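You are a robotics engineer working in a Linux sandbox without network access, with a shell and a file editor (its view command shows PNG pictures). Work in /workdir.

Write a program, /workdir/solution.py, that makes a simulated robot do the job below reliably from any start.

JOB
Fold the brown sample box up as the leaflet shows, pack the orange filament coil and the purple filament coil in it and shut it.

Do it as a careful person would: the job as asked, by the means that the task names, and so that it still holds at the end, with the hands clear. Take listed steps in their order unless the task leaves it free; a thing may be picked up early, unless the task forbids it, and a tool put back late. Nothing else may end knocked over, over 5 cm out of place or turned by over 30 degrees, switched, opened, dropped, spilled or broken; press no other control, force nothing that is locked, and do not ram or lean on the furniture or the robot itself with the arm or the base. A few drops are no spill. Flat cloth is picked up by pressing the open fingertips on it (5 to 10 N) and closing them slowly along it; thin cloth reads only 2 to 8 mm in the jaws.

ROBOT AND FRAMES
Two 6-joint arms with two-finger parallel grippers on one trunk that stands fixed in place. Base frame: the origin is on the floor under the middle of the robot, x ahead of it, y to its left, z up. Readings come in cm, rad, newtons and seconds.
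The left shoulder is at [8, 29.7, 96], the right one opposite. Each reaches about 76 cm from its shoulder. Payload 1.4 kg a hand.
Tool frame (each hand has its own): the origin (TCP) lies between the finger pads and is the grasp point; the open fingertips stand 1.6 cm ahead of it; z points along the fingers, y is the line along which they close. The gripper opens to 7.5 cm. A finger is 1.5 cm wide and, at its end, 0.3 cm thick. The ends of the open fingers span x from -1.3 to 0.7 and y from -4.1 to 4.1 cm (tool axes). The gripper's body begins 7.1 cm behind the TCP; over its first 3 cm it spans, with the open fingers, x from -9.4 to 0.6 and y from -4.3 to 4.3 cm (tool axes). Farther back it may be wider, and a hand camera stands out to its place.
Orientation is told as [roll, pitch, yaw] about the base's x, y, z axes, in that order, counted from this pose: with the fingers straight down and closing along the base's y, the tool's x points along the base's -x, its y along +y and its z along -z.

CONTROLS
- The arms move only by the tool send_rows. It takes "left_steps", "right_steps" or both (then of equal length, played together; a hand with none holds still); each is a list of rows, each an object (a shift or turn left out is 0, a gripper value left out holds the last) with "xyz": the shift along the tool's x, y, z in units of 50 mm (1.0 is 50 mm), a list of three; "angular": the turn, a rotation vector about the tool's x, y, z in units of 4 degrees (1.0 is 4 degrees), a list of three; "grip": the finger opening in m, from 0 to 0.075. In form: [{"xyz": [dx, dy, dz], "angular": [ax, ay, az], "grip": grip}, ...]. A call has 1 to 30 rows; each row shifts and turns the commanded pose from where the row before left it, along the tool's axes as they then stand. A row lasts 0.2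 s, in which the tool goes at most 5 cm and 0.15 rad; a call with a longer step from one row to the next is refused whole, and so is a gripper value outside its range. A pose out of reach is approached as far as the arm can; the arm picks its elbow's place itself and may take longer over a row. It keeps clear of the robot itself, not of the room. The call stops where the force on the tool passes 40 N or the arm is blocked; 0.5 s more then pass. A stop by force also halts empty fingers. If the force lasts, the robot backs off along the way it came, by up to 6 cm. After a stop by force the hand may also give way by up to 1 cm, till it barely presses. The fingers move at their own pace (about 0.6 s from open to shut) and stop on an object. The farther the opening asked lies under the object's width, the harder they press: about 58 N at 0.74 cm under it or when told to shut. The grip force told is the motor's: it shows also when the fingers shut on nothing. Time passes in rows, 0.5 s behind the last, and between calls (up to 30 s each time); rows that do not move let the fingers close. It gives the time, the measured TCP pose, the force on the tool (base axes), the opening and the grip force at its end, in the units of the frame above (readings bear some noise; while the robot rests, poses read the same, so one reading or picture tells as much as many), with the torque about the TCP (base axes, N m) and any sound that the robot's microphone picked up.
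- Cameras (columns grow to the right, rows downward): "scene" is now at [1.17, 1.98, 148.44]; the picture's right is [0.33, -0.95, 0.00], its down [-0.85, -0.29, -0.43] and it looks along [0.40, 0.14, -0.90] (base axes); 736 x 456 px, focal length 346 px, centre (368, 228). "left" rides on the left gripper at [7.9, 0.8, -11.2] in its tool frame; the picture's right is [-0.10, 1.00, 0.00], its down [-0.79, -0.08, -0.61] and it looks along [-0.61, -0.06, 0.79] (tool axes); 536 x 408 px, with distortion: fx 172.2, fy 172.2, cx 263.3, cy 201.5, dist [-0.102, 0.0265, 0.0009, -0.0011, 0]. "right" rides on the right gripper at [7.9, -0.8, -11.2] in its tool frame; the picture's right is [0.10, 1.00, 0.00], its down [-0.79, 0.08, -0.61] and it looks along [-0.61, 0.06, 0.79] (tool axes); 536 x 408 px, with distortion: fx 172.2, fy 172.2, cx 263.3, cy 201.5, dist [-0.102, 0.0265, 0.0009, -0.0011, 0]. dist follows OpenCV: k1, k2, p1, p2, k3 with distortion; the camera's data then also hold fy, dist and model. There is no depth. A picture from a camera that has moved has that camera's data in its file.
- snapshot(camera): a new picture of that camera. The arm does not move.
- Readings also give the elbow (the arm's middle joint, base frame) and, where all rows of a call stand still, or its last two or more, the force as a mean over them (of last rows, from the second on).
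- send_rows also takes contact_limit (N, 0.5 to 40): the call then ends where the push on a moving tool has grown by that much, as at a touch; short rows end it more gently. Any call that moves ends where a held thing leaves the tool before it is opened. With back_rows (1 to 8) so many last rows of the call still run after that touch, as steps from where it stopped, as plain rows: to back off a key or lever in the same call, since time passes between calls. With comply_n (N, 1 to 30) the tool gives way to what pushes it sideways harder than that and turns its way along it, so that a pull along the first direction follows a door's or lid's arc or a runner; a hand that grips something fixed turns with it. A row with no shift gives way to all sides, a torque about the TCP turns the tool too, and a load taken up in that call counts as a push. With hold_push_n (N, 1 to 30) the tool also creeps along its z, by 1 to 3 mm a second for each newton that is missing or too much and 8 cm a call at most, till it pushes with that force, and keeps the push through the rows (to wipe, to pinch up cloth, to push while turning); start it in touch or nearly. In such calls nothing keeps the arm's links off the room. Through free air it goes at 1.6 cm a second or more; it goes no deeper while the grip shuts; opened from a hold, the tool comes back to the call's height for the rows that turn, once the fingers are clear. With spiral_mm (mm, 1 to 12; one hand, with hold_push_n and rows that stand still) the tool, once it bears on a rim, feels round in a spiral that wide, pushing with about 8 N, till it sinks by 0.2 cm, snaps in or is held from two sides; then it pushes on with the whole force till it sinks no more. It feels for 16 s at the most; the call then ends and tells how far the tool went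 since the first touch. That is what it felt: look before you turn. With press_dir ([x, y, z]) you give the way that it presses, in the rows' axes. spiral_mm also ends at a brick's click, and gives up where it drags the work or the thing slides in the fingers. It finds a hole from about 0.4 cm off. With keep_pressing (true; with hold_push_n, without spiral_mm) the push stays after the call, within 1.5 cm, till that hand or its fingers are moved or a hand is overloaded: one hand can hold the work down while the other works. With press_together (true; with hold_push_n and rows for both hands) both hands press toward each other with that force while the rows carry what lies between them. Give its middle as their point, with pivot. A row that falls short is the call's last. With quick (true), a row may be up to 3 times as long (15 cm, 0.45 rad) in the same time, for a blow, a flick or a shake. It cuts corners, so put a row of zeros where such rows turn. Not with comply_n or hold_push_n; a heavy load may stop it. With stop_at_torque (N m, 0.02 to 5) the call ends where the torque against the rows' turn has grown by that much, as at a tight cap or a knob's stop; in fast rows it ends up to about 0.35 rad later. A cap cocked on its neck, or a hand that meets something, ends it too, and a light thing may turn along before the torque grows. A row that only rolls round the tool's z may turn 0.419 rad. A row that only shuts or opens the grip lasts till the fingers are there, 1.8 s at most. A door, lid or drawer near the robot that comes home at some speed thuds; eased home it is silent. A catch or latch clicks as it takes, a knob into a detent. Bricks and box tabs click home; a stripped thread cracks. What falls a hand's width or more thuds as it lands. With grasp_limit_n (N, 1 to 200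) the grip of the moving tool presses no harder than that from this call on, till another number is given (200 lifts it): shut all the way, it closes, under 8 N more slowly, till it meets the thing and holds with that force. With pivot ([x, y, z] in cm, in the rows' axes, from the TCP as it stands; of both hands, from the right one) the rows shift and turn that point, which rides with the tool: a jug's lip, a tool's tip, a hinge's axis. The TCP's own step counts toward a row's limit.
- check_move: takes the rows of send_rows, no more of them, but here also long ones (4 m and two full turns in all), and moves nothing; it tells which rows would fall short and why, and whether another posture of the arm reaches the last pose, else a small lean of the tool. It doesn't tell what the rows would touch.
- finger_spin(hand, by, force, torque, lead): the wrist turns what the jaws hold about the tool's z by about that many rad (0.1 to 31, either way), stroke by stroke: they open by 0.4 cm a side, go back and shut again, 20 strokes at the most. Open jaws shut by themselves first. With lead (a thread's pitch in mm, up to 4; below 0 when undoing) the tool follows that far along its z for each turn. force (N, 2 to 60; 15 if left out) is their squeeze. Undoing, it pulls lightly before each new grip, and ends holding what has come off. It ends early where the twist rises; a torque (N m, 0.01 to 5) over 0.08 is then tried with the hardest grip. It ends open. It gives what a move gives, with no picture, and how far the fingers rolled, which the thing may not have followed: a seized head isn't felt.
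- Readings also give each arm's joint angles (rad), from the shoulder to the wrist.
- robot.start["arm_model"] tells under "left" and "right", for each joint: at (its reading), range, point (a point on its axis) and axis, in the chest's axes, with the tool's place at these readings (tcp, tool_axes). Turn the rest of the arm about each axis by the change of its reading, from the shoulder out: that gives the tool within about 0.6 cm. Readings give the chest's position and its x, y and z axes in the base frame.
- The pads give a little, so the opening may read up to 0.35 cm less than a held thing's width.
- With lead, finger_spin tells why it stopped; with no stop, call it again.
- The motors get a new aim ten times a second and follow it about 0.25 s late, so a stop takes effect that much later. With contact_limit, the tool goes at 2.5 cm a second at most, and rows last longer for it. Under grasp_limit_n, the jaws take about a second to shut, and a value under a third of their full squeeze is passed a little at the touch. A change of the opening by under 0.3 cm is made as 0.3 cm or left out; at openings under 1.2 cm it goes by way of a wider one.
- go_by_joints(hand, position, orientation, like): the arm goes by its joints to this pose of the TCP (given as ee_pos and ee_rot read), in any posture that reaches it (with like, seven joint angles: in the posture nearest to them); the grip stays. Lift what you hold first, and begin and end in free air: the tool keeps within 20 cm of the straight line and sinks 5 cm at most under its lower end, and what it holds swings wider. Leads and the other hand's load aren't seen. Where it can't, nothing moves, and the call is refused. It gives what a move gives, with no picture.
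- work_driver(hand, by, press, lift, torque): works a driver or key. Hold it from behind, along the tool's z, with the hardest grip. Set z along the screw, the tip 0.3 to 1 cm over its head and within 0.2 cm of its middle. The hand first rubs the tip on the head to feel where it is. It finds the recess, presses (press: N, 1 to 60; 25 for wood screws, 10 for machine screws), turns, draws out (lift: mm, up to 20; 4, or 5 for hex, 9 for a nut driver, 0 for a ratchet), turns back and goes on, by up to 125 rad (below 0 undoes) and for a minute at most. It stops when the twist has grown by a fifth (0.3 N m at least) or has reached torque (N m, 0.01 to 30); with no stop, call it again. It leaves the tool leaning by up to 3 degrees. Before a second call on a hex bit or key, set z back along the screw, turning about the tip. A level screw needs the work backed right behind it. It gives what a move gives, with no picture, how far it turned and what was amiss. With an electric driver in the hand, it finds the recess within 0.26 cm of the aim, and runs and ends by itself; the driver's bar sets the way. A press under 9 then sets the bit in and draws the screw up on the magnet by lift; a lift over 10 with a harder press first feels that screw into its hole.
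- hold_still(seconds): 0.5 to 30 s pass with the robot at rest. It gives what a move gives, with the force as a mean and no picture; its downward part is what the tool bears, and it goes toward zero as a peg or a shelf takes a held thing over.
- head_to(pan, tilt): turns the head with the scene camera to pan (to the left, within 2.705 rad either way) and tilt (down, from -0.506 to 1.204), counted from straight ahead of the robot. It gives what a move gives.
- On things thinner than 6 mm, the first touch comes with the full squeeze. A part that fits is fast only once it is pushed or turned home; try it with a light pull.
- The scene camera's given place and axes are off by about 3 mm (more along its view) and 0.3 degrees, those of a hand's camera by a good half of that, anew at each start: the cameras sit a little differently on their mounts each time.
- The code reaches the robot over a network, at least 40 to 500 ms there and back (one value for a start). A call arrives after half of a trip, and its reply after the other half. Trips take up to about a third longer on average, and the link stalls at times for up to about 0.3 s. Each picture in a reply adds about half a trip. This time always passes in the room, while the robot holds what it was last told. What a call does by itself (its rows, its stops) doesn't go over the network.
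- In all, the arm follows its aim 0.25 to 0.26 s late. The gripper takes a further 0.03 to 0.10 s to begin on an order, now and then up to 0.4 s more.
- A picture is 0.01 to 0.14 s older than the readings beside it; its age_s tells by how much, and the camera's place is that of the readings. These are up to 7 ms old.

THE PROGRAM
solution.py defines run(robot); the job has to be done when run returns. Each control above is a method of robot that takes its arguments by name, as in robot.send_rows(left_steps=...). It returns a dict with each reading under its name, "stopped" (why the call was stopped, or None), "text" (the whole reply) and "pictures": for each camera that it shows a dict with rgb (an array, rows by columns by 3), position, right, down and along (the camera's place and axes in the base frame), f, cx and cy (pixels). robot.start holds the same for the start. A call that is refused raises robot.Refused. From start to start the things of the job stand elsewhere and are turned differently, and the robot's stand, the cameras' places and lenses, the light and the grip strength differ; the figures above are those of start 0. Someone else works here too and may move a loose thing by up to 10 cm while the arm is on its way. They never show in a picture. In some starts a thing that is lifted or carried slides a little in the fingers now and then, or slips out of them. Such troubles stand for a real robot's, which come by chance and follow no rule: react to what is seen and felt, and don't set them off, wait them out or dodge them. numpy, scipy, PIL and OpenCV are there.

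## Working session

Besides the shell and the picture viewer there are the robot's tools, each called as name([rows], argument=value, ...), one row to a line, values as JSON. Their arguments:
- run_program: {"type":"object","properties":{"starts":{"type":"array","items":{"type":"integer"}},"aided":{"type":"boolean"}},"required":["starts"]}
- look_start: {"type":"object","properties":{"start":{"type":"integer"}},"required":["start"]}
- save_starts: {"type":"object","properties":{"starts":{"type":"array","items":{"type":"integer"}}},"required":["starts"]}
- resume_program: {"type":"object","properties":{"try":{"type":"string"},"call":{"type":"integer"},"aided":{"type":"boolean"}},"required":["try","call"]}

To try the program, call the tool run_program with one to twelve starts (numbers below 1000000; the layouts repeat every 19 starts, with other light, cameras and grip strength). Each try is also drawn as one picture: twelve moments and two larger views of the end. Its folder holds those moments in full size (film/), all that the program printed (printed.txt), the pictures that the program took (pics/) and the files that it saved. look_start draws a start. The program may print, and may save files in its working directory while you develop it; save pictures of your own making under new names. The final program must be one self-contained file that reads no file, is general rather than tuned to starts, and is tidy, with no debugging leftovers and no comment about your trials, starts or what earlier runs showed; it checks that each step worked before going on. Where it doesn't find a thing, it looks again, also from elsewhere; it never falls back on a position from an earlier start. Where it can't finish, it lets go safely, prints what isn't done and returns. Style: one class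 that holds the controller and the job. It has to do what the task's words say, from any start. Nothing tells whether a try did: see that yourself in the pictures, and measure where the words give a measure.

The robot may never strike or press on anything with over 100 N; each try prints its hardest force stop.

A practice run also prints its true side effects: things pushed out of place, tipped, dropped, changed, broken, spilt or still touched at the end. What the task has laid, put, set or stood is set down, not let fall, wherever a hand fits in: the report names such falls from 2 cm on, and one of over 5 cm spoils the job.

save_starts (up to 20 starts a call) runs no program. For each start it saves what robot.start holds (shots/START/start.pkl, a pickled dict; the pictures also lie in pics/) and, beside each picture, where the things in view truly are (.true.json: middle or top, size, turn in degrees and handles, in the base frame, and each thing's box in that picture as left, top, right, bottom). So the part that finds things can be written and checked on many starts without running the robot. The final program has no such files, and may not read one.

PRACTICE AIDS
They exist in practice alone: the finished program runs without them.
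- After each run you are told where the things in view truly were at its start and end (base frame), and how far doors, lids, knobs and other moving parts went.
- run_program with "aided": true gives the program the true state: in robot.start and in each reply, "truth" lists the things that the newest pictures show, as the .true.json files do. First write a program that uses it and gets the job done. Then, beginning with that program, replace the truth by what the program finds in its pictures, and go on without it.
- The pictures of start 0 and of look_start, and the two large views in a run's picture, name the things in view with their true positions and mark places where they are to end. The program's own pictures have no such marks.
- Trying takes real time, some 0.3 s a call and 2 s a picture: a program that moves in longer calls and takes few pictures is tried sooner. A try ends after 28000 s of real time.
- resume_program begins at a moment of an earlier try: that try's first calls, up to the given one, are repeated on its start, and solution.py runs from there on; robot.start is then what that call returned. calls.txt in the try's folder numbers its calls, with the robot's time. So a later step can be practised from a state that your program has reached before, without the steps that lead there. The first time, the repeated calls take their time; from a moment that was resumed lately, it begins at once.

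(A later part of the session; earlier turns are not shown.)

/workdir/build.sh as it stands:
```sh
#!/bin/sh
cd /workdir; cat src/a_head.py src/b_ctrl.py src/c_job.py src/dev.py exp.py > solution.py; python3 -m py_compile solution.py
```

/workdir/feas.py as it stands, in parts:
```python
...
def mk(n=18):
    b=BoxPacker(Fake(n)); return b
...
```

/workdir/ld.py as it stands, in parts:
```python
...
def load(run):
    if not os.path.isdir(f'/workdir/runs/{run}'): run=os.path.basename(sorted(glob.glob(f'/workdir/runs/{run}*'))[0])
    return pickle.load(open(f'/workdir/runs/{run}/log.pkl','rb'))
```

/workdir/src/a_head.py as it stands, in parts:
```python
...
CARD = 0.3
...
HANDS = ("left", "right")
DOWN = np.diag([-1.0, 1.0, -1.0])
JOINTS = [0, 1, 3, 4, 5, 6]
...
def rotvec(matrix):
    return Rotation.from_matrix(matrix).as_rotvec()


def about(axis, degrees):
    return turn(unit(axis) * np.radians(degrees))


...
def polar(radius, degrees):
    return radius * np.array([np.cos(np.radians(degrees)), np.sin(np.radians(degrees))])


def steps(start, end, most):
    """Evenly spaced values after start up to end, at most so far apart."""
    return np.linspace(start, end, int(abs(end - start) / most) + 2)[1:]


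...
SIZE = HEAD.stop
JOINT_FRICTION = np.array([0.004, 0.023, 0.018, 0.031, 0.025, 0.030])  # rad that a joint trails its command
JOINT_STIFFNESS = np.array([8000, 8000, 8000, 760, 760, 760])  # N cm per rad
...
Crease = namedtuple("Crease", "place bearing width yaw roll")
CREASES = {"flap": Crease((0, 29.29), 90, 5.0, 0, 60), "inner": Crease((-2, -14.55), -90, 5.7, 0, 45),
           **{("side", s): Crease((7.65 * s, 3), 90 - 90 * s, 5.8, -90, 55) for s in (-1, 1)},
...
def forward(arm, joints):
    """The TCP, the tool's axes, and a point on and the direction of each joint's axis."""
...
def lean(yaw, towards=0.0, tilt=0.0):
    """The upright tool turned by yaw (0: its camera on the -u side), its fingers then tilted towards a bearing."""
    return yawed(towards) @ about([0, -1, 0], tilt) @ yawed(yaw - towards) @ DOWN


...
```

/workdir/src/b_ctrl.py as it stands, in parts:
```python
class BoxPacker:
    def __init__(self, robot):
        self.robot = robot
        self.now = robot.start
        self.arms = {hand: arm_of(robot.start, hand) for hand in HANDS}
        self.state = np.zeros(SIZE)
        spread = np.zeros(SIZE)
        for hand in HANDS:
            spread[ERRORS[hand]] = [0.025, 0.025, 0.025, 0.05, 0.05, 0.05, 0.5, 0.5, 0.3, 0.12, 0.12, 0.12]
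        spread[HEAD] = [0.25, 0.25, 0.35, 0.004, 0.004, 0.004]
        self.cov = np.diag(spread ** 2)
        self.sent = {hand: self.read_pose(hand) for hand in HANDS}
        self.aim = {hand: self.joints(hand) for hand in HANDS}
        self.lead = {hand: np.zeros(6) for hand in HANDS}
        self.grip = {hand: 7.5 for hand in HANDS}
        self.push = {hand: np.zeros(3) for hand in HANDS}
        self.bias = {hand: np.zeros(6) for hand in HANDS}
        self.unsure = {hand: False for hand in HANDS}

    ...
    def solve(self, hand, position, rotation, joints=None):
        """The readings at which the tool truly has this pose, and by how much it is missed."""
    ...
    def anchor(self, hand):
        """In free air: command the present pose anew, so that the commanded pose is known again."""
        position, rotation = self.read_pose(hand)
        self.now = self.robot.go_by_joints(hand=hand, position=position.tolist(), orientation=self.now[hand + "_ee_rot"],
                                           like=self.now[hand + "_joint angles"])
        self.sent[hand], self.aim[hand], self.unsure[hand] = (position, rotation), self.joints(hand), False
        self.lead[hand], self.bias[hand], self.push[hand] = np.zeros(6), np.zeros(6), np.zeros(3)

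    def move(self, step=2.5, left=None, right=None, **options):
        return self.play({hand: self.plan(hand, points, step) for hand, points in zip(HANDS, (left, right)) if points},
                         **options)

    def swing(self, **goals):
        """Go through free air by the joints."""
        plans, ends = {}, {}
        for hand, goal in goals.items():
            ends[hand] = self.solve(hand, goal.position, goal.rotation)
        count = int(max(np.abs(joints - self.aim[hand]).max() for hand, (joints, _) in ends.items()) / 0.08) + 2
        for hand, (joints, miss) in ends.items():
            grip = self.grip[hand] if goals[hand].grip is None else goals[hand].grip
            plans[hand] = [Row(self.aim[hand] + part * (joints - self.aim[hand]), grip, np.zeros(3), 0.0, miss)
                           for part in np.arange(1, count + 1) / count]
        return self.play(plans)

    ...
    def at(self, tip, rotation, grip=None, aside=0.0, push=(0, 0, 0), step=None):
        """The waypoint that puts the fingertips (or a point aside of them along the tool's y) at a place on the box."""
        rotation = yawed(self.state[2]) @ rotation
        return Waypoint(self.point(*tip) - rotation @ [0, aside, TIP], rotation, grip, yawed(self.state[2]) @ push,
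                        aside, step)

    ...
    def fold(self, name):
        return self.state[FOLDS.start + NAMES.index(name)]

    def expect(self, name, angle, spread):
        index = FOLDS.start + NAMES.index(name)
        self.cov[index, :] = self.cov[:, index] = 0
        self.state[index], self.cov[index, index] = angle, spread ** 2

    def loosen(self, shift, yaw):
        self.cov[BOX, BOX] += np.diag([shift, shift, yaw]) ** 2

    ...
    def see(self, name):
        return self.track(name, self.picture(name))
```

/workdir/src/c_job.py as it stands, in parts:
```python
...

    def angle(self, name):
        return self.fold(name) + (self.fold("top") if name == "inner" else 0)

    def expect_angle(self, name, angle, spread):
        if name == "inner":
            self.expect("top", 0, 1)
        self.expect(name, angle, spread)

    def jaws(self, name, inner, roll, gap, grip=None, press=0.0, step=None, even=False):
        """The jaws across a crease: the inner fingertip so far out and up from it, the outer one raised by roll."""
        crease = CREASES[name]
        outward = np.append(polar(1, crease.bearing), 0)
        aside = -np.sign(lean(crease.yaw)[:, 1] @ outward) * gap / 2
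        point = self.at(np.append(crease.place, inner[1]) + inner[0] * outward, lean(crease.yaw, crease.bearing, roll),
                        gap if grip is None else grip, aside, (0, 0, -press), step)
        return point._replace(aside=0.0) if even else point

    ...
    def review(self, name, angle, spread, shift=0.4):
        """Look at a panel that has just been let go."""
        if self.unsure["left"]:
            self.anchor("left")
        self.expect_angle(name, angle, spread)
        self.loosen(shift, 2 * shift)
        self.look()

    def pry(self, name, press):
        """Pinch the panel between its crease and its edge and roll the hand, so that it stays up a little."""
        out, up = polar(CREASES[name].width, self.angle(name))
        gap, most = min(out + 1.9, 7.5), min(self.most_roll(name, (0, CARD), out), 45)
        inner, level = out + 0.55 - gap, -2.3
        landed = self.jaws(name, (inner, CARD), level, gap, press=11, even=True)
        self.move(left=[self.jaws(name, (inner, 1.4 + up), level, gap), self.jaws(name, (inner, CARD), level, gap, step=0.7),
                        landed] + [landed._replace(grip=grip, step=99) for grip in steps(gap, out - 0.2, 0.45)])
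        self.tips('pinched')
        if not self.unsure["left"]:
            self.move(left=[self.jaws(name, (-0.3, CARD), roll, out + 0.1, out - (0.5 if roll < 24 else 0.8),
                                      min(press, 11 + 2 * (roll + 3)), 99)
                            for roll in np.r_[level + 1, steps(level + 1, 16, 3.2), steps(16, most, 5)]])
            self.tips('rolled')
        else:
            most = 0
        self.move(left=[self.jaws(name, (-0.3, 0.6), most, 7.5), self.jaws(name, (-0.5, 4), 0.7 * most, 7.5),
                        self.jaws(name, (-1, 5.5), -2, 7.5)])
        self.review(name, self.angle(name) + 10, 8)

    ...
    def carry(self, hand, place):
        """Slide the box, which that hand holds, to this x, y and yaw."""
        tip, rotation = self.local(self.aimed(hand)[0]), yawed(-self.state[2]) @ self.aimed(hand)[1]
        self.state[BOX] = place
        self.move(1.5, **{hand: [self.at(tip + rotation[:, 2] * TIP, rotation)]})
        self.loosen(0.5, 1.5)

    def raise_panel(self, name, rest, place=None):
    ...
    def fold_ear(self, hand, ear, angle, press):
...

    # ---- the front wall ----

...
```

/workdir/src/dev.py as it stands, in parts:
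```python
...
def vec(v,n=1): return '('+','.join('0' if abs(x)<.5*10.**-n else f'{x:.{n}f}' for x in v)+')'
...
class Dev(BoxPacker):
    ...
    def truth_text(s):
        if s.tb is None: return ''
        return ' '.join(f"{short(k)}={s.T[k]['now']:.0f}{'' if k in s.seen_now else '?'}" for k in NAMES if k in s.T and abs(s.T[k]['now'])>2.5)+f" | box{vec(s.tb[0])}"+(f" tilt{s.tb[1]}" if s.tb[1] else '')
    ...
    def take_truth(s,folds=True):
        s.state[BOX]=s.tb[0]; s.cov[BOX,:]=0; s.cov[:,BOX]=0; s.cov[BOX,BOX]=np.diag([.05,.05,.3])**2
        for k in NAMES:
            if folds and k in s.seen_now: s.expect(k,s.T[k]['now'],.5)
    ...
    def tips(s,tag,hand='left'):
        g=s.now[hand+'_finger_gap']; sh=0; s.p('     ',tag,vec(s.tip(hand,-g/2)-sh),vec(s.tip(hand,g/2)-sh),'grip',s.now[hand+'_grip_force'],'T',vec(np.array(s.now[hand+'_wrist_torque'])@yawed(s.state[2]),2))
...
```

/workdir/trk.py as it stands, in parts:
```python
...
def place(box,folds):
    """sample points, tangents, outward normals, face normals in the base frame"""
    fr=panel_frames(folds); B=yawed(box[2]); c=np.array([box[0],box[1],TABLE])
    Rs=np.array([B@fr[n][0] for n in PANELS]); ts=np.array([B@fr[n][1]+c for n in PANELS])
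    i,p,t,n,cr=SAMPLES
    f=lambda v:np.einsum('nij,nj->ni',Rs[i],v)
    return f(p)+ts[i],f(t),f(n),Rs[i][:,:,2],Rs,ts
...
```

```bash
cd /workdir; ls runs; ls runs/019_start18 runs/019_start18/film runs/019_start18/pics | head -80; cat runs/019_start18/trace.txt | cut -c1-220 | tail -50; cat tr.sh; cat feas.py; cat ld.py; cat lag.py
```

```text
002_start0
003_start2
004_start12
004_start2
005_start3
006_start10
007_start18
008_start18
009_start18
010_start18
011_start12
011_start16
011_start18
012_start113
012_start18
012_start37
012_start56
012_start75
012_start94
013_start94
014_start18
014_start37
015_start12
015_start18
015_start37
016_start12
016_start37
017_start12
017_start16
017_start18
017_start37
018_start18
019_start18
runs/019_start18:
calls.txt
film
film.png
fit_105_left.jpg
fit_107_left.jpg
fit_112_left.jpg
fit_114_left.jpg
fit_119_left.jpg
fit_122_right.jpg
fit_124_right.jpg
fit_126_right.jpg
fit_128_left.jpg
fit_144_right.jpg
fit_145_scene.jpg
log.pkl
pics
printed.txt
solution.py
trace.txt

runs/019_start18/film:
00_217s.png
01_230s.png
02_245s.png
03_259s.png
04_275s.png
05_290s.png
06_290s.png
07_306s.png
08_323s.png
09_342s.png
10_342s.png
11_343s.png

runs/019_start18/pics:
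136_left.json
136_left.png
138_left.json
138_left.png
144_left.json
144_left.png
146_left.json
146_left.png
152_left.json
152_left.png
156_right.json
156_right.png
158_right.json
158_right.png
160_right.json
160_right.png
162_left.json
162_left.png
180_right.json
180_right.png
181_scene.json
181_scene.png
RESUMED ('018_start18', 104) ee diff ['(0.01,-0.01,0.01)', '(0,0,0)']
#105 see left share 0.66 (0.3s) est inner=85 Sn=78 EnB=82 Sf=72 EfB=76 (39.4,15.5,5.6) TRUE inner=86? Sn=78 EnB=80 Sf=72 EfB=76 | box(39.8,15.4,5.6)
#106 t=266 L(-9.6,-11.1,9.0) d(0.2,0.1,-0.3) F(1,-5,-2) g3.5 inner=86 Sn=78 EnB=80 Sf=72 EfB=76 | box(39.8,15.4,5.6)
#107 see left share 0.57 (0.1s) est inner=86 Sn=78 EnB=82 Sf=72 EfB=76 (39.6,15.4,5.7) TRUE inner=86 Sn=78 EnB=80 Sf=72 EfB=76 | box(39.8,15.4,5.6)
#108 t=270 L(-8.4,-11.2,3.8) d(0.2,0,-0.4) F(-1,0,7) g0.2 inner=86 Sn=77 EnB=80 Sf=72 EfB=76 | box(40.1,15.6,6.0)
#109 t=275 L(-6.6,-4.9,4.1) d(0.4,0.4,-0.2) F(3,-3,6) g0.2 inner=86 Sn=76 EnF=144 EnB=80 Sf=72 EfB=76 | box(39.8,15.8,8.3)
#111 t=282 L(-6.2,-8.2,9.6) d(0,-0.1,0) F(1,1,-2) g3.0 inner=86 Sn=78 EnF=82 EnB=80 Sf=72 EfB=76 | box(39.7,16.0,7.8)
#112 see left share 0.68 (0.3s) est inner=86 Sn=78 EnF=78 EnB=82 Sf=72 EfB=76 (39.4,16.0,7.9) TRUE inner=86 Sn=78 EnF=82 EnB=80 Sf=72 EfB=76 | box(39.7,16.0,7.8)
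#113 t=287 L(10.3,-11.9,8.3) d(0,-0.1,0.2) F(-8,4,-0) g3.5 MISS 2.2 inner=86 Sn=78 EnF=82 EnB=80 Sf=72 EfB=76 | box(39.7,16.0,7.8)
#114 see left share 0.63 (0.2s) est inner=87 Sn=78 EnF=79 EnB=82 Sf=72 EfB=76 (39.4,16.1,8.2) TRUE inner=86 Sn=78 EnF=82 EnB=80 Sf=72 EfB=76 | box(39.7,16.0,7.8)
#115 t=290 L(8.6,-12.0,3.5) d(-0.1,0.3,0.4) F(-1,1,10) g0.2 MISS 1.9 inner=86 Sn=78 EnF=81 EnB=80 Sf=74 EfB=76 | box(39.3,16.0,6.9)
#116 t=296 L(6.3,-4.0,4.2) d(0.1,-1.2,0) F(0,-4,15) g0.3 MISS 1.2 inner=86 Sn=78 EnF=81 EnB=80 Sf=79 EfF=147 EfB=76 | box(39.4,16.1,6.7)
#118 t=302 L(5.8,-8.1,9.6) d(-0.8,0.2,-0.2) F(9,-6,0) g3.0 MISS 2.4 inner=86 Sn=78 EnF=81 EnB=80 Sf=73 EfF=83 EfB=75 | box(39.4,16.1,6.9)
#119 see left share 0.64 (0.2s) est inner=87 Sn=78 EnF=79 EnB=82 Sf=73 EfF=93 EfB=76 (39.3,16.2,7.2) TRUE inner=86 Sn=78 EnF=81 EnB=80 Sf=73 EfF=83 EfB=75 | box(39.4,16.1,6.9)
#120 t=306 L(-0.1,12.0,14.0) d(0.3,0.1,-0.2) F(6,-2,1) g0.0 inner=86? Sn=78 EnF=81 EnB=80 Sf=73 EfF=83 EfB=75 | box(39.4,16.1,6.9)
#121 t=309 R(-3.1,-18.1,12.0) d(-0.4,-0.1,-0.8) F(-7,-3,0) g7.5 inner=86 Sn=78 EnF=81 EnB=80 Sf=73 EfF=83 EfB=75 | box(39.4,16.1,6.9)
#122 see right share 0.66 (0.2s) est inner=87 Sn=78 EnF=80 EnB=82 Sf=73 EfF=93 EfB=76 (39.4,16.2,7.2) TRUE inner=86 Sn=78 EnF=81 EnB=80 Sf=73 EfF=83 EfB=75 | box(39.4,16.1,6.9)
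#123 t=312 R(-3.1,-21.1,9.0) d(-0.7,-0.2,-1.0) F(4,4,0) g7.5 inner=86 Sn=78 EnF=81 EnB=80 Sf=73 EfF=83 EfB=75 | box(39.4,16.1,6.9)
#124 see right share 0.48 (0.1s) est inner=87 Sn=78 EnF=80 EnB=82 Sf=73 EfF=93 EfB=76 (39.4,16.2,7.2) TRUE inner=86 Sn=78 EnF=81 EnB=80 Sf=73 EfF=83 EfB=75 | box(39.4,16.1,6.9)
#125 t=316 R(0.1,-22.1,10.0) d(-0.4,-0.4,-0.7) F(-7,-2,-1) g7.5 inner=86 Sn=78 EnF=81 EnB=80 Sf=73 EfF=83 EfB=75 | box(39.4,16.1,6.9)
#126 see right share 0.64 (0.1s) est inner=87 Sn=78 EnF=80 EnB=82 Sf=73 EfF=93 EfB=76 (39.3,16.2,7.0) TRUE inner=86 Sn=78 EnF=81 EnB=80 Sf=73 EfF=83 EfB=75 | box(39.4,16.1,6.9)
#127 t=318 L(0,7.1,10.0) d(0,0.2,-0.3) F(0,0,2) g0.0 inner=86 Sn=78 EnF=81 EnB=80 Sf=73 EfF=83 EfB=75 | box(39.4,16.1,6.9)
#128 see left share 0.72 (0.1s) est inner=87 Sn=78 EnF=80 EnB=81 Sf=73 EfF=93 EfB=76 (39.5,16.2,6.9) TRUE inner=86 Sn=78 EnF=81 EnB=80 Sf=73 EfF=83 EfB=75 | box(39.4,16.1,6.9)
#129 t=321 L(0,4.0,0.3) d(1.1,0.3,-0.3) F(-2,0,23) g0.0 inner=86 Sn=78 EnF=81 EnB=80 Sf=66 EfF=83 EfB=46 | box(39.4,16.1,6.9)
#130 t=323 R(0,-18.5,2.2) d(-0.4,-0.5,-0.9) F(0,0,2) g7.5 inner=86 Sn=78 EnF=81 EnB=80 Sf=66 EfF=83 EfB=46 | box(39.4,16.1,6.9)
#131 t=324 R(0,-14.9,2.2) d(-0.1,-0.2,-0.5) F(-6,-5,1) g7.5 inner=96 Sn=78 EnF=81 EnB=80 Sf=66 EfF=83 EfB=46 | box(39.4,16.1,6.9)
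#132 t=326 R(0,-13.4,3.6) d(-0.2,-0.3,-0.6) F(-6,-8,1) g7.5 front=6 top=4 inner=109 Sn=78 EnF=81 EnB=80 Sf=66 EfF=83 EfB=46 | box(39.4,16.1,6.7)
#133 t=327 R(0,-12.0,4.8) d(-0.1,0.9,-0.1) F(-6,-6,2) g7.5 front=3 top=4 inner=128 Sn=78 EnF=81 EnB=80 Sf=66 EfF=83 EfB=46 | box(39.4,16.1,6.7)
#134 t=328 R(0,-10.6,5.6) d(0,2.0,0.2) F(-7,-6,0) g7.5 inner=87 Sn=78 EnF=81 EnB=80 Sf=66 EfF=83 EfB=46 | box(39.4,16.1,6.7)
#135 t=329 R(0,-9.2,6.1) d(-0.1,2.0,0.2) F(-7,-6,0) g7.5 inner=87 Sn=78 EnF=81 EnB=80 Sf=66 EfF=83 EfB=46 | box(39.4,16.1,6.7)
#136 t=330 R(0,-7.6,6.2) d(-0.2,1.5,0.1) F(-6,-7,0) g7.5 inner=98 Sn=78 EnF=81 EnB=80 Sf=66 EfF=83 EfB=46 | box(39.4,16.1,6.7)
#137 t=332 R(0,-5.8,5.6) d(0,1.1,0.1) F(-8,-8,0) g7.5 top=3 inner=115 Sn=78 EnF=81 EnB=80 Sf=66 EfF=83 EfB=46 | box(39.4,16.1,6.7)
#138 t=333 R(0,-5.3,4.9) d(0.2,1.7,0) F(-7,-9,-1) g3.2 inner=86 Sn=78 EnF=81 EnB=80 Sf=66 EfF=83 EfB=46 | box(39.4,16.1,6.7)
#139 t=334 R(0,-6.0,3.7) d(0.6,2.4,0.6) F(1,2,2) g2.4 inner=86 Sn=78 EnF=81 EnB=80 Sf=66 EfF=83 EfB=46 | box(39.4,16.1,6.7)
#140 t=335 R(0,-7.3,2.8) d(0.1,2.0,-0.7) F(7,7,-1) g0.0 inner=86 Sn=78 EnF=81 EnB=80 Sf=66 EfF=83 EfB=46 | box(39.4,16.1,6.7)
0.0 38.0 inner=86 Sn=78 EnF=81 EnB=80 Sf=66 EfF=83 EfB=46 | box(39.4,16.1,6.7)
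#142 t=339 R(0,-6.5,10.0) d(-0.6,-0.9,-2.8) F(-2,-1,-2) g2.5 inner=86 Sn=78 EnF=81 EnB=80 Sf=66 EfF=83 EfB=46 | box(39.4,16.1,6.7)
#143 t=342 L(0,8.0,10.0) d(-0.1,0.1,-0.1) F(0,-1,-3) g0.0 inner=86 Sn=78 EnF=81 EnB=80 Sf=70 EfF=83 EfB=60 | box(39.4,16.1,6.7)
#144 see right share 0.64 (0.2s) est inner=86 Sn=78 EnF=80 EnB=81 Sf=73 EfF=93 EfB=76 (39.5,16.2,7.0) TRUE inner=86 Sn=78 EnF=81 EnB=80 Sf=70 EfF=83 EfB=60 | box(39.4,16.1,6.7)
#145 see scene share 0.66 (0.2s) est inner=86 Sn=78 EnF=80 EnB=81 Sf=73 EfF=93 EfB=76 (39.5,16.2,6.8) TRUE inner=86 Sn=78 EnF=81 EnB=80 Sf=70 EfF=83 EfB=60 | box(39.4,16.1,6.7)
#!/bin/sh
# tr.sh run from to : compact trace
sed -E 's/ [A-Za-z]+=-?[0-9]+\?//g; s/see (left|right|scene) share/see \1/; s/ \([0-9.]+s\) est/ est/; s/\(the readings are from after the stop\)//' /workdir/runs/$1*/trace.txt | sed -n "${2:-1},${3:-999}p" | cut -c1-${4:-170}
exec(open('/workdir/ld.py').read())
class Fake:
    Refused=Exception
    def __init__(s,n=18): s.start=pickle.load(open(f'/workdir/shots/{n}/start.pkl','rb'))
def mk(n=18):
    b=BoxPacker(Fake(n)); return b
def miss(b,h,wp,j=None):
    j=np.array([0,.6,1.2,1.0,1.57,0]) if j is None else j
    return b.solve(h,wp.position,wp.rotation,j)
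if __name__=='__main__':
    b=mk(); print(b.arms['left'].limits.T, b.aim)
    for h in HANDS:
      for yaw in (-90,90):
        print(h,yaw,'max tilt toward -x with tips at w=3; rows y, cols x=26..50')
        for y in (-10,0,10,20,30,45):
            row=[]
            for x in range(26,52,4):
                b.state[:3]=x,y,0; best=-9; j=b.aim[h]
                for t in range(0,80,5):
                    j,m=miss(b,h,b.at((0,0,3),lean(yaw,180,t)),j)
                    if m<.3: best=t
                row.append(best)
            print(y,row)
exec(''.join(open('/workdir/src/'+f).read() for f in sorted(__import__('os').listdir('/workdir/src')) if f.endswith('.py')))
import glob
def load(run):
    if not os.path.isdir(f'/workdir/runs/{run}'): run=os.path.basename(sorted(glob.glob(f'/workdir/runs/{run}*'))[0])
    return pickle.load(open(f'/workdir/runs/{run}/log.pkl','rb'))
exec(open('/workdir/ld.py').read())
for run,h in [a.split(':') for a in sys.argv[1:]]:
    L=load(run); E=[];D=[];J=[]
    for e in L:
        if e['call']=='send_rows' and h+'_steps' in e['kw'] and not e['reply']['stopped'] and not e['push'][h].any() and 'as far as' not in e['reply']['text']:
            j=np.array(e['reply'][h+'_joint angles'])[JOINTS]; E.append(e['aim'][h]-j); D.append(e['lead'][h]); J.append(j)
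    E,D,J=map(np.array,(E,D,J)); print(run,h,len(E))
    if len(E)<12:
        for e,d,j in zip(E,D,J): print('  ',vec(e*1000,0),vec(d),vec(j,2))
        continue
    out=[]
    for k in range(6):
        A=np.c_[D[:,k],np.ones(len(E))]; c=np.linalg.lstsq(A,E[:,k],rcond=None)[0]; out.append((c[0],c[1],np.std(E[:,k]-A@c)))
    print('   dfric',vec(np.array(out)[:,0]*1000,0),'bias',vec(np.array(out)[:,1]*1000,0),'sd',vec(np.array(out)[:,2]*1000,0))
```

View /workdir/start0/pics/000_scene.png

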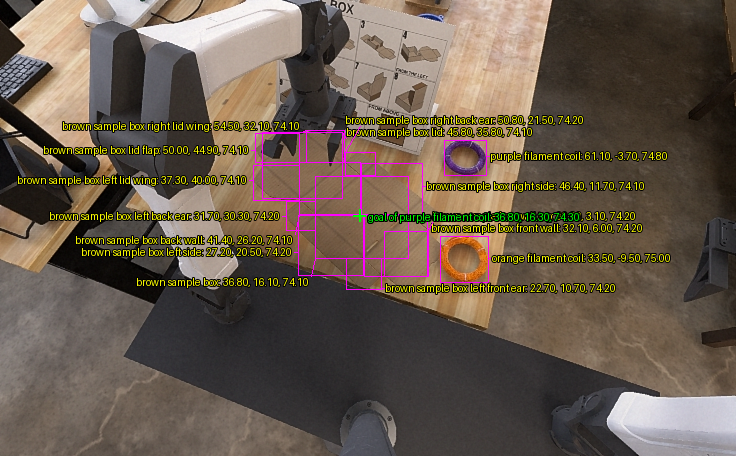

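View /workdir/runs/019_start18/film.png

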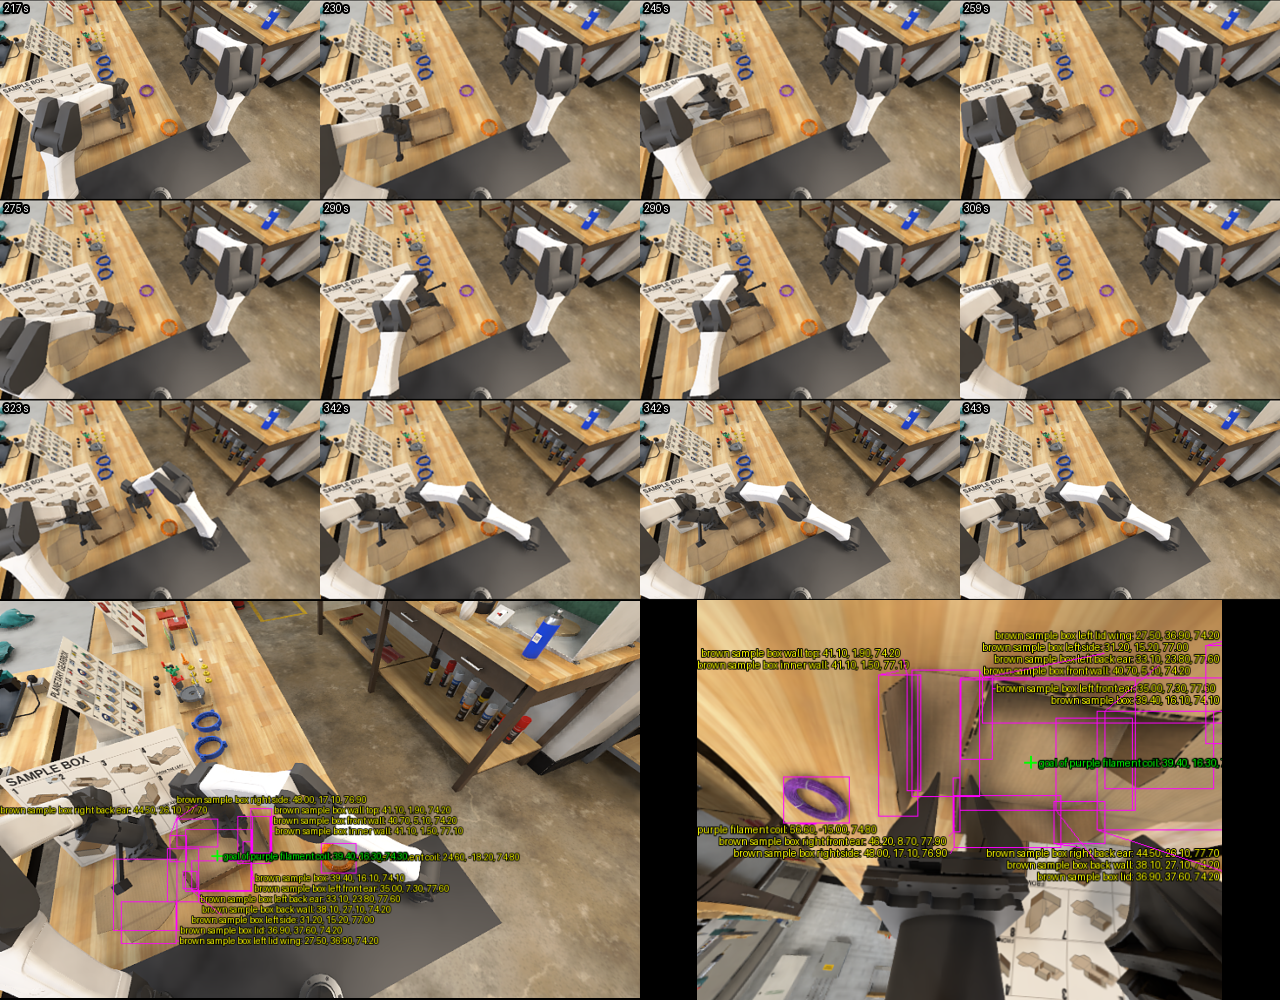

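```bash
cd /workdir; ls v pics shots/18 shots/18/pics; python3 -c "
import json
d=json.load(open('shots/18/pics/'+[f for f in __import__('os').listdir('shots/18/pics') if 'scene.true' in f][0]))
for t in (d if isinstance(d,list) else d.get('things',d)): print(t)
" | cut -c1-420
```

```text
pics:

shots/18:
pics
start.pkl

shots/18/pics:
000_left.json
000_left.png
000_left.true.json
000_right.json
000_right.png
000_right.true.json
000_scene.json
000_scene.png
000_scene.true.json

v:
a.png
b.png
c.png
m0.png
m1.png
{'name': 'brown sample box', 'centre': [40.6, 9.7, 74.1], 'size': [15.3, 16.3, 0.3], 'yaw': 4.0, 'tilt': 0, 'foot_top_z': [74.0, 74.3], 'box': [237, 245, 311, 318]}
{'name': 'orange filament coil', 'centre': [24.6, -18.2, 74.8], 'size': [10.8, 10.8, 1.7], 'yaw': -127.0, 'tilt': 0, 'foot_top_z': [74.0, 75.7], 'box': [369, 272, 409, 312]}
{'name': 'brown sample box inside', 'top': [40.6, 9.9, 74.3], 'size': [12.6, 12.6], 'yaw': 4.0}
{'name': 'purple filament coil', 'centre': [56.6, -15.0, 74.8], 'size': [10.8, 10.8, 1.7], 'yaw': 155.0, 'tilt': 0, 'foot_top_z': [74.0, 75.7], 'box': [320, 193, 354, 221]}
{'name': 'brown sample box back wall', 'centre': [39.8, 20.8, 74.1], 'moves': 'turns', 'axis': [1.0, 0.08, 0.0], 'pivot': [40.0, 17.9, 74.1], 'now': -0.0, 'shut_open': [90.0, 0.0], 'box': [216, 269, 251, 328]}
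{'name': 'brown sample box left back ear', 'centre': [29.3, 19.6, 74.1], 'handles': [[30.2, 22.0, 74.1]], 'moves': 'turns', 'axis': [1.0, 0.08, 0.0], 'pivot': [29.4, 16.7, 74.1], 'now': 0.0, 'shut_open': [90.0, 0.0], 'box': [229, 318, 258, 345]}
{'name': 'brown sample box left side', 'centre': [30.1, 8.9, 74.1], 'moves': 'turns', 'axis': [-0.08, 1.0, 0.0], 'pivot': [33.0, 9.1, 74.1], 'now': -0.0, 'shut_open': [90.0, 0.0], 'box': [252, 290, 318, 338]}
{'name': 'brown sample box lid', 'centre': [38.9, 31.3, 74.1], 'moves': 'turns', 'axis': [1.0, 0.08, 0.0], 'pivot': [39.5, 23.6, 74.1], 'now': 0.0, 'shut_open': [90.0, 0.0], 'box': [157, 279, 228, 357]}
{'name': 'brown sample box left lid wing', 'centre': [29.5, 30.9, 74.1], 'handles': [[27.4, 32.2, 74.1]], 'moves': 'turns', 'axis': [-0.08, 1.0, 0.0], 'pivot': [31.8, 30.7, 74.1], 'now': 0.0, 'shut_open': [90.0, 0.0], 'box': [167, 328, 226, 372]}
{'name': 'brown sample box right back ear', 'centre': [50.3, 21.3, 74.1], 'handles': [[49.7, 23.5, 74.1]], 'moves': 'turns', 'axis': [1.0, 0.08, 0.0], 'pivot': [50.6, 18.3, 74.1], 'now': 0.0, 'shut_open': [90.0, 0.0], 'box': [213, 257, 237, 277]}
{'name': 'brown sample box right side', 'centre': [51.2, 10.5, 74.1], 'moves': 'turns', 'axis': [0.08, -1.0, 0.0], 'pivot': [48.3, 10.3, 74.1], 'now': -0.0, 'shut_open': [90.0, 0.0], 'box': [234, 231, 291, 268]}
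{'name': 'brown sample box front wall', 'centre': [41.5, -1.3, 74.1], 'moves': 'turns', 'axis': [-1.0, -0.08, 0.0], 'pivot': [41.3, 1.6, 74.1], 'now': -0.0, 'shut_open': [90.0, 0.0], 'box': [292, 237, 331, 289]}
{'name': 'brown sample box left front ear', 'centre': [31.0, -1.8, 74.1], 'handles': [[32.3, -4.0, 74.1]], 'moves': 'turns', 'axis': [-1.0, -0.08, 0.0], 'pivot': [30.6, 1.1, 74.1], 'now': -0.0, 'shut_open': [90.0, 0.0], 'box': [310, 282, 337, 308]}
{'name': 'brown sample box right lid wing', 'centre': [48.3, 32.4, 74.1], 'handles': [[50.2, 33.9, 74.1]], 'moves': 'turns', 'axis': [0.08, -1.0, 0.0], 'pivot': [46.1, 31.9, 74.1], 'now': 0.0, 'shut_open': [90.0, 0.0], 'box': [160, 273, 214, 303]}
{'name': 'brown sample box wall top', 'centre': [41.7, -4.5, 74.1], 'moves': 'turns', 'axis': [-1.0, -0.08, 0.0], 'pivot': [41.7, -4.2, 74.1], 'now': -0.0, 'shut_open': [90.0, 0.0], 'box': [311, 237, 332, 279]}
{'name': 'brown sample box right front ear', 'centre': [52.0, -0.2, 74.1], 'handles': [[51.7, -2.5, 74.1]], 'moves': 'turns', 'axis': [-1.0, -0.08, 0.0], 'pivot': [51.8, 2.8, 74.1], 'now': -0.0, 'shut_open': [90.0, 0.0], 'box': [285, 226, 309, 245]}
```

```bash
cd /workdir; python3 lag.py 019:right 017_start12:right 017_start16:right 017_start37:right 017_start12:left 017_start16:left 017_start37:left 018:left; python3 - <<'E'
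exec(open('/workdir/feas.py').read().split("if __name__")[0])
b=mk(); print(b.arms['left'].points, b.arms['left'].axes, b.arms['left'].tcp, b.arms['left'].at, b.arms['left'].limits.T)
E
```

```text
019 right 6
   (6,4,-11,-15,11,-5) (1.0,-1.0,1.0,1.0,-0.9,1.0) (-0.16,0.29,1.51,1.36,1.56,-0.23)
   (-2,4,-41,33,3,-5) (1.0,1.0,-1.0,-1.0,-1.0,1.0) (0.67,0.68,1.36,0.96,1.48,0.03)
   (-4,-12,-22,10,-1,13) (-1.0,-1.0,1.0,-1.0,-1.0,-1.0) (0.62,0.46,1.86,0.47,1.36,-0.56)
   (-1,-3,-25,12,-8,11) (-1.0,1.0,-1.0,1.0,1.0,1.0) (0.60,0.68,1.42,0.85,1.69,0.42)
   (3,-2,-33,25,-10,-9) (-1.0,1.0,1.0,-1.0,1.0,1.0) (0.59,0.80,1.56,0.60,1.70,0.44)
   (-1,11,-129,78,-13,28) (-1.0,1.0,-1.0,1.0,1.0,-1.0) (0.85,1.14,0.67,1.22,1.75,0.65)
017_start12 right 1
   (5,11,-3,18,-14,6) (-1.0,-1.0,1.0,-1.0,1.0,-1.0) (-0.02,-0.17,1.99,1.29,1.58,0.06)
017_start16 right 1
   (-4,-12,14,3,9,-15) (1.0,1.0,-1.0,1.0,-0.9,1.0) (0.09,0.57,1.10,1.46,1.56,-0.16)
017_start37 right 1
   (4,1,-8,-16,16,-5) (1.0,-1.0,1.0,1.0,-1.0,1.0) (-0.16,0.28,1.53,1.36,1.55,-0.22)
017_start12 left 27
   dfric (2,-6,-6,-1,-10,-12) bias (0,-1,-3,-1,1,0) sd (3,11,11,12,6,6)
017_start16 left 25
   dfric (3,-6,0,3,-7,-10) bias (1,-3,-2,3,2,0) sd (4,9,6,11,7,8)
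017_start37 left 27
   dfric (1,1,-3,1,-9,-10) bias (0,0,-1,-2,1,2) sd (3,7,6,11,8,7)
018 left 33
   dfric (7,-4,-1,5,-10,6) bias (-17,2,-6,2,1,-21) sd (94,14,18,37,8,127)
[[  5.97  30.    91.91]
 [  7.84  29.29  96.  ]
 [ 16.3   26.09 120.8 ]
 [ 39.83  17.18 119.04]
 [ 43.54  15.78 111.65]
 [ 39.84  17.16 108.11]] [[ 0.    0.   -1.  ]
 [ 0.35  0.94  0.  ]
 [ 0.35  0.94  0.  ]
 [ 0.35  0.94  0.  ]
 [ 0.94 -0.35  0.  ]
 [ 0.    0.01  1.  ]] [35.44 17.14 95.01] [0.36 0.35 1.53 1.26 1.57 0.35] [[-2.58 -1.54  0.03 -1.54  0.03 -2.06]
 [ 3.02  2.06  3.05  1.54  3.11  2.06]]
```

```bash
cd /workdir; python3 - <<'E'
exec(open('/workdir/ld.py').read())
L=load('019')
arm=L[0]['arms']['right']
for e in L:
    if e['n']>=120 and 'right_joint angles' in e['reply']:
        j=np.array(e['reply']['right_joint angles'])[JOINTS]
        p=np.array(e['reply']['right_ee_pos']); R=Rotation.from_euler('xyz',e['reply']['right_ee_rot']).as_matrix()@DOWN
        pa,Ra=forward(arm,e['aim']['right'])[:2]; pm,Rm=forward(arm,j)[:2]
        print(e['n'],e['call'][:4],vec((e['aim']['right']-j)*1000,0),vec(e['lead']['right'],0),'sent-read',vec(e['sent']['right'][0]-p,1),vec(np.degrees(rotvec(e['sent']['right'][1]@R.T))),'fk-read',vec(pm-p,2))
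print(L[0]['reply']['right_ee_pos'],L[0]['reply']['right_ee_rot'],L[0]['sent']['right'][0])
E
```

```text
120 send (-1,13,-20,-22,11,-20) (1,-1,1,1,-1,1) sent-read (-0.2,0.4,0.3) (0.6,-0.2,-0.4) fk-read (-0.03,0.02,0.01)
121 send (-2,4,-41,33,3,-5) (1,1,-1,-1,-1,1) sent-read (0.7,1.3,0.4) (2.2,-0.3,-1.1) fk-read (-0.03,0.02,0.02)
123 send (-4,-12,-22,10,-1,13) (-1,-1,1,-1,-1,-1) sent-read (0.8,0.7,1.6) (2.9,-2.3,1.1) fk-read (-0.11,-0.02,-0.06)
125 send (-1,-3,-25,12,-8,11) (-1,1,-1,1,1,1) sent-read (0.3,-0.2,0.2) (-0.9,0.4,-2.7) fk-read (-0.04,-0.01,-0.04)
127 send (-1,-3,-24,3,-13,-5) (-1,1,-1,1,1,1) sent-read (0.4,-0.1,0.2) (-0.6,0.3,-1.8) fk-read (-0.06,-0.01,0)
129 send (-1,-3,-22,3,-13,-5) (-1,1,-1,1,1,1) sent-read (0.4,-0.1,0.2) (-0.6,0.3,-1.7) fk-read (-0.04,0.04,0.05)
130 send (3,-2,-33,25,-10,-9) (-1,1,1,-1,1,1) sent-read (0.4,0,-0.5) (-0.4,-0.4,-1.3) fk-read (-0.03,0.01,0.05)
131 send (4,-2,-18,17,5,-9) (1,1,-1,1,0,1) sent-read (-0.4,1.0,0) (0.6,1.0,-0.6) fk-read (-0.05,0,-0.02)
132 send (12,-4,-21,14,22,-5) (1,1,-1,1,-1,1) sent-read (-0.5,2.3,0.4) (3.0,0.8,-0.1) fk-read (-0.05,0.01,0.01)
133 send (-1,6,-27,48,40,-13) (1,1,-1,1,-1,1) sent-read (-0.6,1.5,0.1) (1.6,1.7,-0.5) fk-read (-0.05,0.01,-0.04)
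134 send (-8,7,-22,68,65,-21) (1,1,-1,1,-1,1) sent-read (-0.5,0.8,0) (0.4,1.6,-0.6) fk-read (-0.04,0,0)
135 send (-8,13,-33,76,67,-24) (1,1,-1,1,0,1) sent-read (-0.3,0.6,0) (-0.4,0.8,-0.8) fk-read (0.01,-0.03,0.03)
136 send (-3,15,-39,68,60,-21) (1,1,-1,1,0,1) sent-read (-0.1,0.9,0) (-0.2,-0.1,-0.7) fk-read (-0.01,-0.04,0.02)
137 send (-1,25,-58,77,40,-21) (1,1,-1,1,1,1) sent-read (-0.1,1.1,0) (0,-0.2,-0.6) fk-read (0.03,0.01,0.02)
138 send (-7,41,-89,117,39,-26) (1,1,-1,1,1,1) sent-read (-0.4,0.5,-0.1) (-1.0,0.6,-0.5) fk-read (-0.06,0.04,0.03)
139 send (-11,30,-46,107,39,-32) (0,0,1,-1,1,0) sent-read (0.1,0.5,-0.1) (0.1,-0.5,0.2) fk-read (-0.08,0.01,-0.03)
140 send (-14,13,-60,116,37,-8) (-1,-1,1,-1,1,-1) sent-read (0.9,0.9,2.1) (2.0,-1.9,0.3) fk-read (-0.04,0.06,0)
141 hold (-14,15,-64,126,37,-2) (-1,-1,1,-1,1,-1) sent-read (0.7,0.8,2.1) (1.6,-1.4,0.1) fk-read (-0.09,0.02,0.04)
142 send (-1,11,-129,78,-13,28) (-1,1,-1,1,1,-1) sent-read (0.5,-0.1,2.1) (-0.2,-0.7,-0.2) fk-read (-0.02,-0.01,0.04)
143 send (0,11,-123,52,-13,28) (-1,1,-1,1,1,-1) sent-read (0.8,0.4,1.9) (0.7,-1.6,-0.2) fk-read (0.03,0.04,0.05)
[32.16, -52.68, 95.19] [-0.014, -0.007, -0.012] [ 32.16 -52.68  95.19]
```

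```bash
cd /workdir; python3 - <<'E'
import re
a=open('src/a_head.py').read()
a=a.replace("[0.004, 0.023, 0.018, 0.031, 0.025, 0.030]","[0.006, 0.020, 0.016, 0.032, 0.016, 0.019]")
a=a.replace('"inner": Crease((-2, -14.55), -90, 5.7, 0, 45)','"top": Crease((-2, -13.75), -90, 6.5, 0, 45)')
open('src/a_head.py','w').write(a)
b=open('src/b_ctrl.py').read()
b=b.replace("self.unsure = {hand: False for hand in HANDS}","self.unsure = {hand: True for hand in HANDS}")
b=b.replace('''        for hand, goal in goals.items():
            ends[hand] =''','''        for hand, goal in goals.items():
            if self.unsure[hand]:
                self.anchor(hand)
            ends[hand] =''')
open('src/b_ctrl.py','w').write(b)
c=open('src/c_job.py').read()
c=c[:c.index("    def angle(self, name):")]+c[c.index("    def jaws(self"):]
c=c.replace("self.angle(","self.fold(").replace("self.expect_angle(","self.expect(")
c=c[:c.index("    # ---- the front wall ----")]
c+='''    def shift_box(self, place):
        """Take the box by the top of a side wall and slide it to this x, y and yaw."""
        name = ("side", 1 if self.state[0] + place[0] < 72 else -1)
        out, up = polar(5.8, self.fold(name))

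        def across(out, up, grip, step=None):
            return self.at((name[1] * (7.65 + out), 1.5, up), lean(-90), grip, step=step)

        self.swing(left=across(out, 9, 4))
        self.see("left")
        self.move(left=[across(out, 6.5, 4), across(out - 0.3, 4.2, 4, 1.2), across(0.2, 4.2, 0.3), across(0, 4.2, 0)])
        self.carry("left", place)
        self.move(left=[across(0.3, 4.2, 3.5), across(0.8, 9, 4)])
        self.loosen(0.5, 1.5)
        self.see("left")

    # ---- the front wall ----

    def hold_floor(self):
        rotation = lean(0, -90, 25)
        self.swing(left=self.at((-2.5, 4, 10), rotation, 0))
        self.see("left")
        self.move(left=[self.at((-2.5, 0.5, 2), rotation), self.at((-2.5, 0, CARD), rotation, step=1),
                        self.at((-2.5, 0, CARD), rotation, push=(0, 0, -22))])

    def leave_floor(self):
        rotation = lean(0, -90, 25)
        self.move(left=[self.at((-2.5, 0, CARD), rotation), self.at((-2.5, 4, 10), rotation)])

    def on_inner(self, front, roll, radius, grip, lift=0.0, step=None):
        """The jaws across the inner wall, which stands on the front wall's end and leans by roll towards the lid."""
        out, up = polar(5.81, front) + polar(radius, 90 + roll)
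        return self.at((-1, -8.15 - out, CARD / 2 + up), lean(0, -90, roll) @ about([0, 1, 0], self.PITCH), grip,
                       0.0, (0, 0, lift), step)

    def lift_front(self):
        """Lift the front wall by the inner wall, so that it stays up a little."""
        lean_now = self.fold("top") - 90
        self.move(right=[self.on_inner(0, lean_now, 7.5, 4.5), self.on_inner(0, lean_now, 4, 4.5, step=1.2),
                         self.on_inner(0, -3, 4, 0.3), self.on_inner(0, 0, 4, 0)])
        self.tips('clamped','right')
        self.move(right=[self.on_inner(a, a / 2, 4, 0, 3, 99) for a in steps(0, 62, 4)])
        self.now = self.robot.hold_still(seconds=2)
        self.move(right=[self.on_inner(a, a / 2 - 3, 4, 0, 0, 99) for a in steps(62, 32, 6)]
                  + [self.on_inner(30, 8, 4, 4.5), self.on_inner(30, 8, 8, 4.5)])

    def straddle(self, outer, span, grip=None, push=(0, 0), step=None):
        """One fingertip outside the front wall at (v, w), the other so far from it towards the lid and up."""
        gap = np.hypot(*span)
        return self.at((-1, *outer), lean(0, 90, np.degrees(np.arctan2(span[1], span[0]))),
                       gap if grip is None else grip, -gap / 2, (0, *push), step)

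    def lock_front(self):
        span = polar(4.8, 45)
        self.move(right=[self.straddle((-19, 9), span), self.straddle((-18, 2.8), span)])
        self.see("right")
        for outer, push in (((-12.5, 3.0), 2), ((-10.3, 4.0), 3), ((-8.4, 4.4), 4)):
            self.move(right=[self.straddle(outer, span, None, (push, 0), 0.8)])
        for angles in ((-20, -10, 0), (10, 20, 30), (40, 50, 60), (70, 80, 90)):
            path = []
            for angle in angles:
                inner = [-7.47, 5.96] + polar(np.interp(angle, [0, 90], [3.4, 3.6]), -angle) + polar(CARD / 2, 90 - angle)
                outer = np.array([-8.35, min(inner[1], 4.4)])
                path.append(self.straddle(outer, inner - outer, None, (np.interp(angle, [20, 70], [4, 0]),
                                                                       np.interp(angle, [-20, 0, 45, 90], [0, -8, -8, -2])), 0.5))
            self.move(right=path)
        self.move(right=[self.straddle((-8.35, 2.3), (1, 0), 0)])
        self.now = self.robot.hold_still(seconds=1)
        self.p(self.now['right_finger_gap'], self.now['right_grip_force'], self.truth_text())
        self.move(right=[self.straddle((-9.3, 2.3), (3, 0)), self.straddle((-9.3, 9), (3, 0))])
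'''
open('src/c_job.py','w').write(c)
E
cat > exp.py <<'E'
def calib(d):
    for k in range(2):
        d.swing(left=d.at((-3,12+3*k,10-4*k),lean(-10-40*k,-30,15+20*k),0)); d.see('left')
def experiment(d):
    d.take_truth(); d.swing(right=d.at((-8,-45,22),lean(0),0)); calib(d)
    d.raise_panel(('side',-1),84,(38,16,0))
    d.raise_panel(('side',1),84)
    d.raise_panel('top',78)
    for ear in (('ear',1,1),('ear',-1,1),('ear',-1,-1),('ear',1,-1)): d.fold_ear('left',ear,148,9)
    d.shift_box((38,7,0))
    d.swing(left=d.at((0,12,14),lean(0),0))
    for k in range(2):
        d.swing(right=d.at((-3,-18-3*k,12-3*k),lean(30+30*k,60,10+15*k),7.5)); d.see('right')
    d.PITCH=12
    d.swing(right=d.on_inner(0,-10,10,4.5)); d.see('right')
    d.hold_floor(); d.lift_front()
    d.expect('front',29,8); d.expect('top',68,8); d.see('right')
    d.lock_front(); d.leave_floor()
    d.see('right'); d.see('scene')
E
./build.sh; python3 - <<'E'
exec(open('/workdir/feas.py').read().split("if __name__")[0])
b=mk(); b.state[:3]=38,7,0
for b.PITCH in (12,-12):
  j=b.aim['right']
  for wp in [b.on_inner(0,-10,10,4.5),b.on_inner(0,0,4,0),b.on_inner(62,31,4,0),b.on_inner(30,8,8,4),b.straddle((-19,9),polar(4.8,45)),b.straddle((-18,2.8),polar(4.8,45)),b.straddle((-8.4,4.4),polar(4.8,45)),b.straddle((-8.35,2.3),(1,0)),b.straddle((-9.3,9),(3,0))]:
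    j,m=b.solve('right',wp.position,wp.rotation,j); print(b.PITCH,vec(j,2),round(m,2),vec(wp.rotation[:,2],2))
E
```

```text
12 (0.44,0.75,1.36,1.15,1.33,0.41) 0.01 (-0.21,0.17,-0.96)
12 (0.53,0.94,1.25,1.14,1.46,0.52) 0.0 (-0.21,0,-0.98)
12 (0.75,1.07,0.84,1.49,1.79,0.83) 3.68 (-0.21,-0.50,-0.84)
12 (0.61,0.97,0.92,1.49,1.57,0.62) 0.33 (-0.21,-0.14,-0.97)
12 (0.19,0.48,1.95,0.53,0.80,0.27) 0.0 (0,0.71,-0.71)
12 (0.22,0.64,2.00,0.28,0.80,0.30) 0.01 (0,0.71,-0.71)
12 (0.46,0.65,1.91,0.16,0.87,0.61) 0.0 (0,0.71,-0.71)
12 (0.69,0.91,1.32,0.90,1.56,0.69) 0.0 (0,0,-1.00)
12 (0.69,0.82,1.21,1.11,1.57,0.69) 0.0 (0,0,-1.00)
-12 (0.52,0.37,1.89,0.61,1.53,0.54) 0.0 (0.21,0.17,-0.96)
-12 (0.63,0.59,1.80,0.58,1.69,0.62) 0.0 (0.21,0,-0.98)
-12 (0.88,1.08,0.82,1.49,2.08,0.88) 0.47 (0.21,-0.50,-0.84)
-12 (0.72,0.61,1.47,1.00,1.82,0.69) 0.0 (0.21,-0.14,-0.97)
-12 (0.19,0.48,1.95,0.53,0.81,0.27) 0.0 (0,0.71,-0.71)
-12 (0.22,0.64,2.00,0.28,0.80,0.30) 0.01 (0,0.71,-0.71)
-12 (0.46,0.65,1.91,0.16,0.87,0.61) 0.0 (0,0.71,-0.71)
-12 (0.69,0.91,1.32,0.90,1.56,0.69) 0.0 (0,0,-1.00)
-12 (0.69,0.82,1.21,1.11,1.57,0.69) 0.0 (0,0,-1.00)
```

```bash
cd /workdir; sed -i 's/d.PITCH=12/d.PITCH=-22/' exp.py; ./build.sh
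```

```text
(no output)
```

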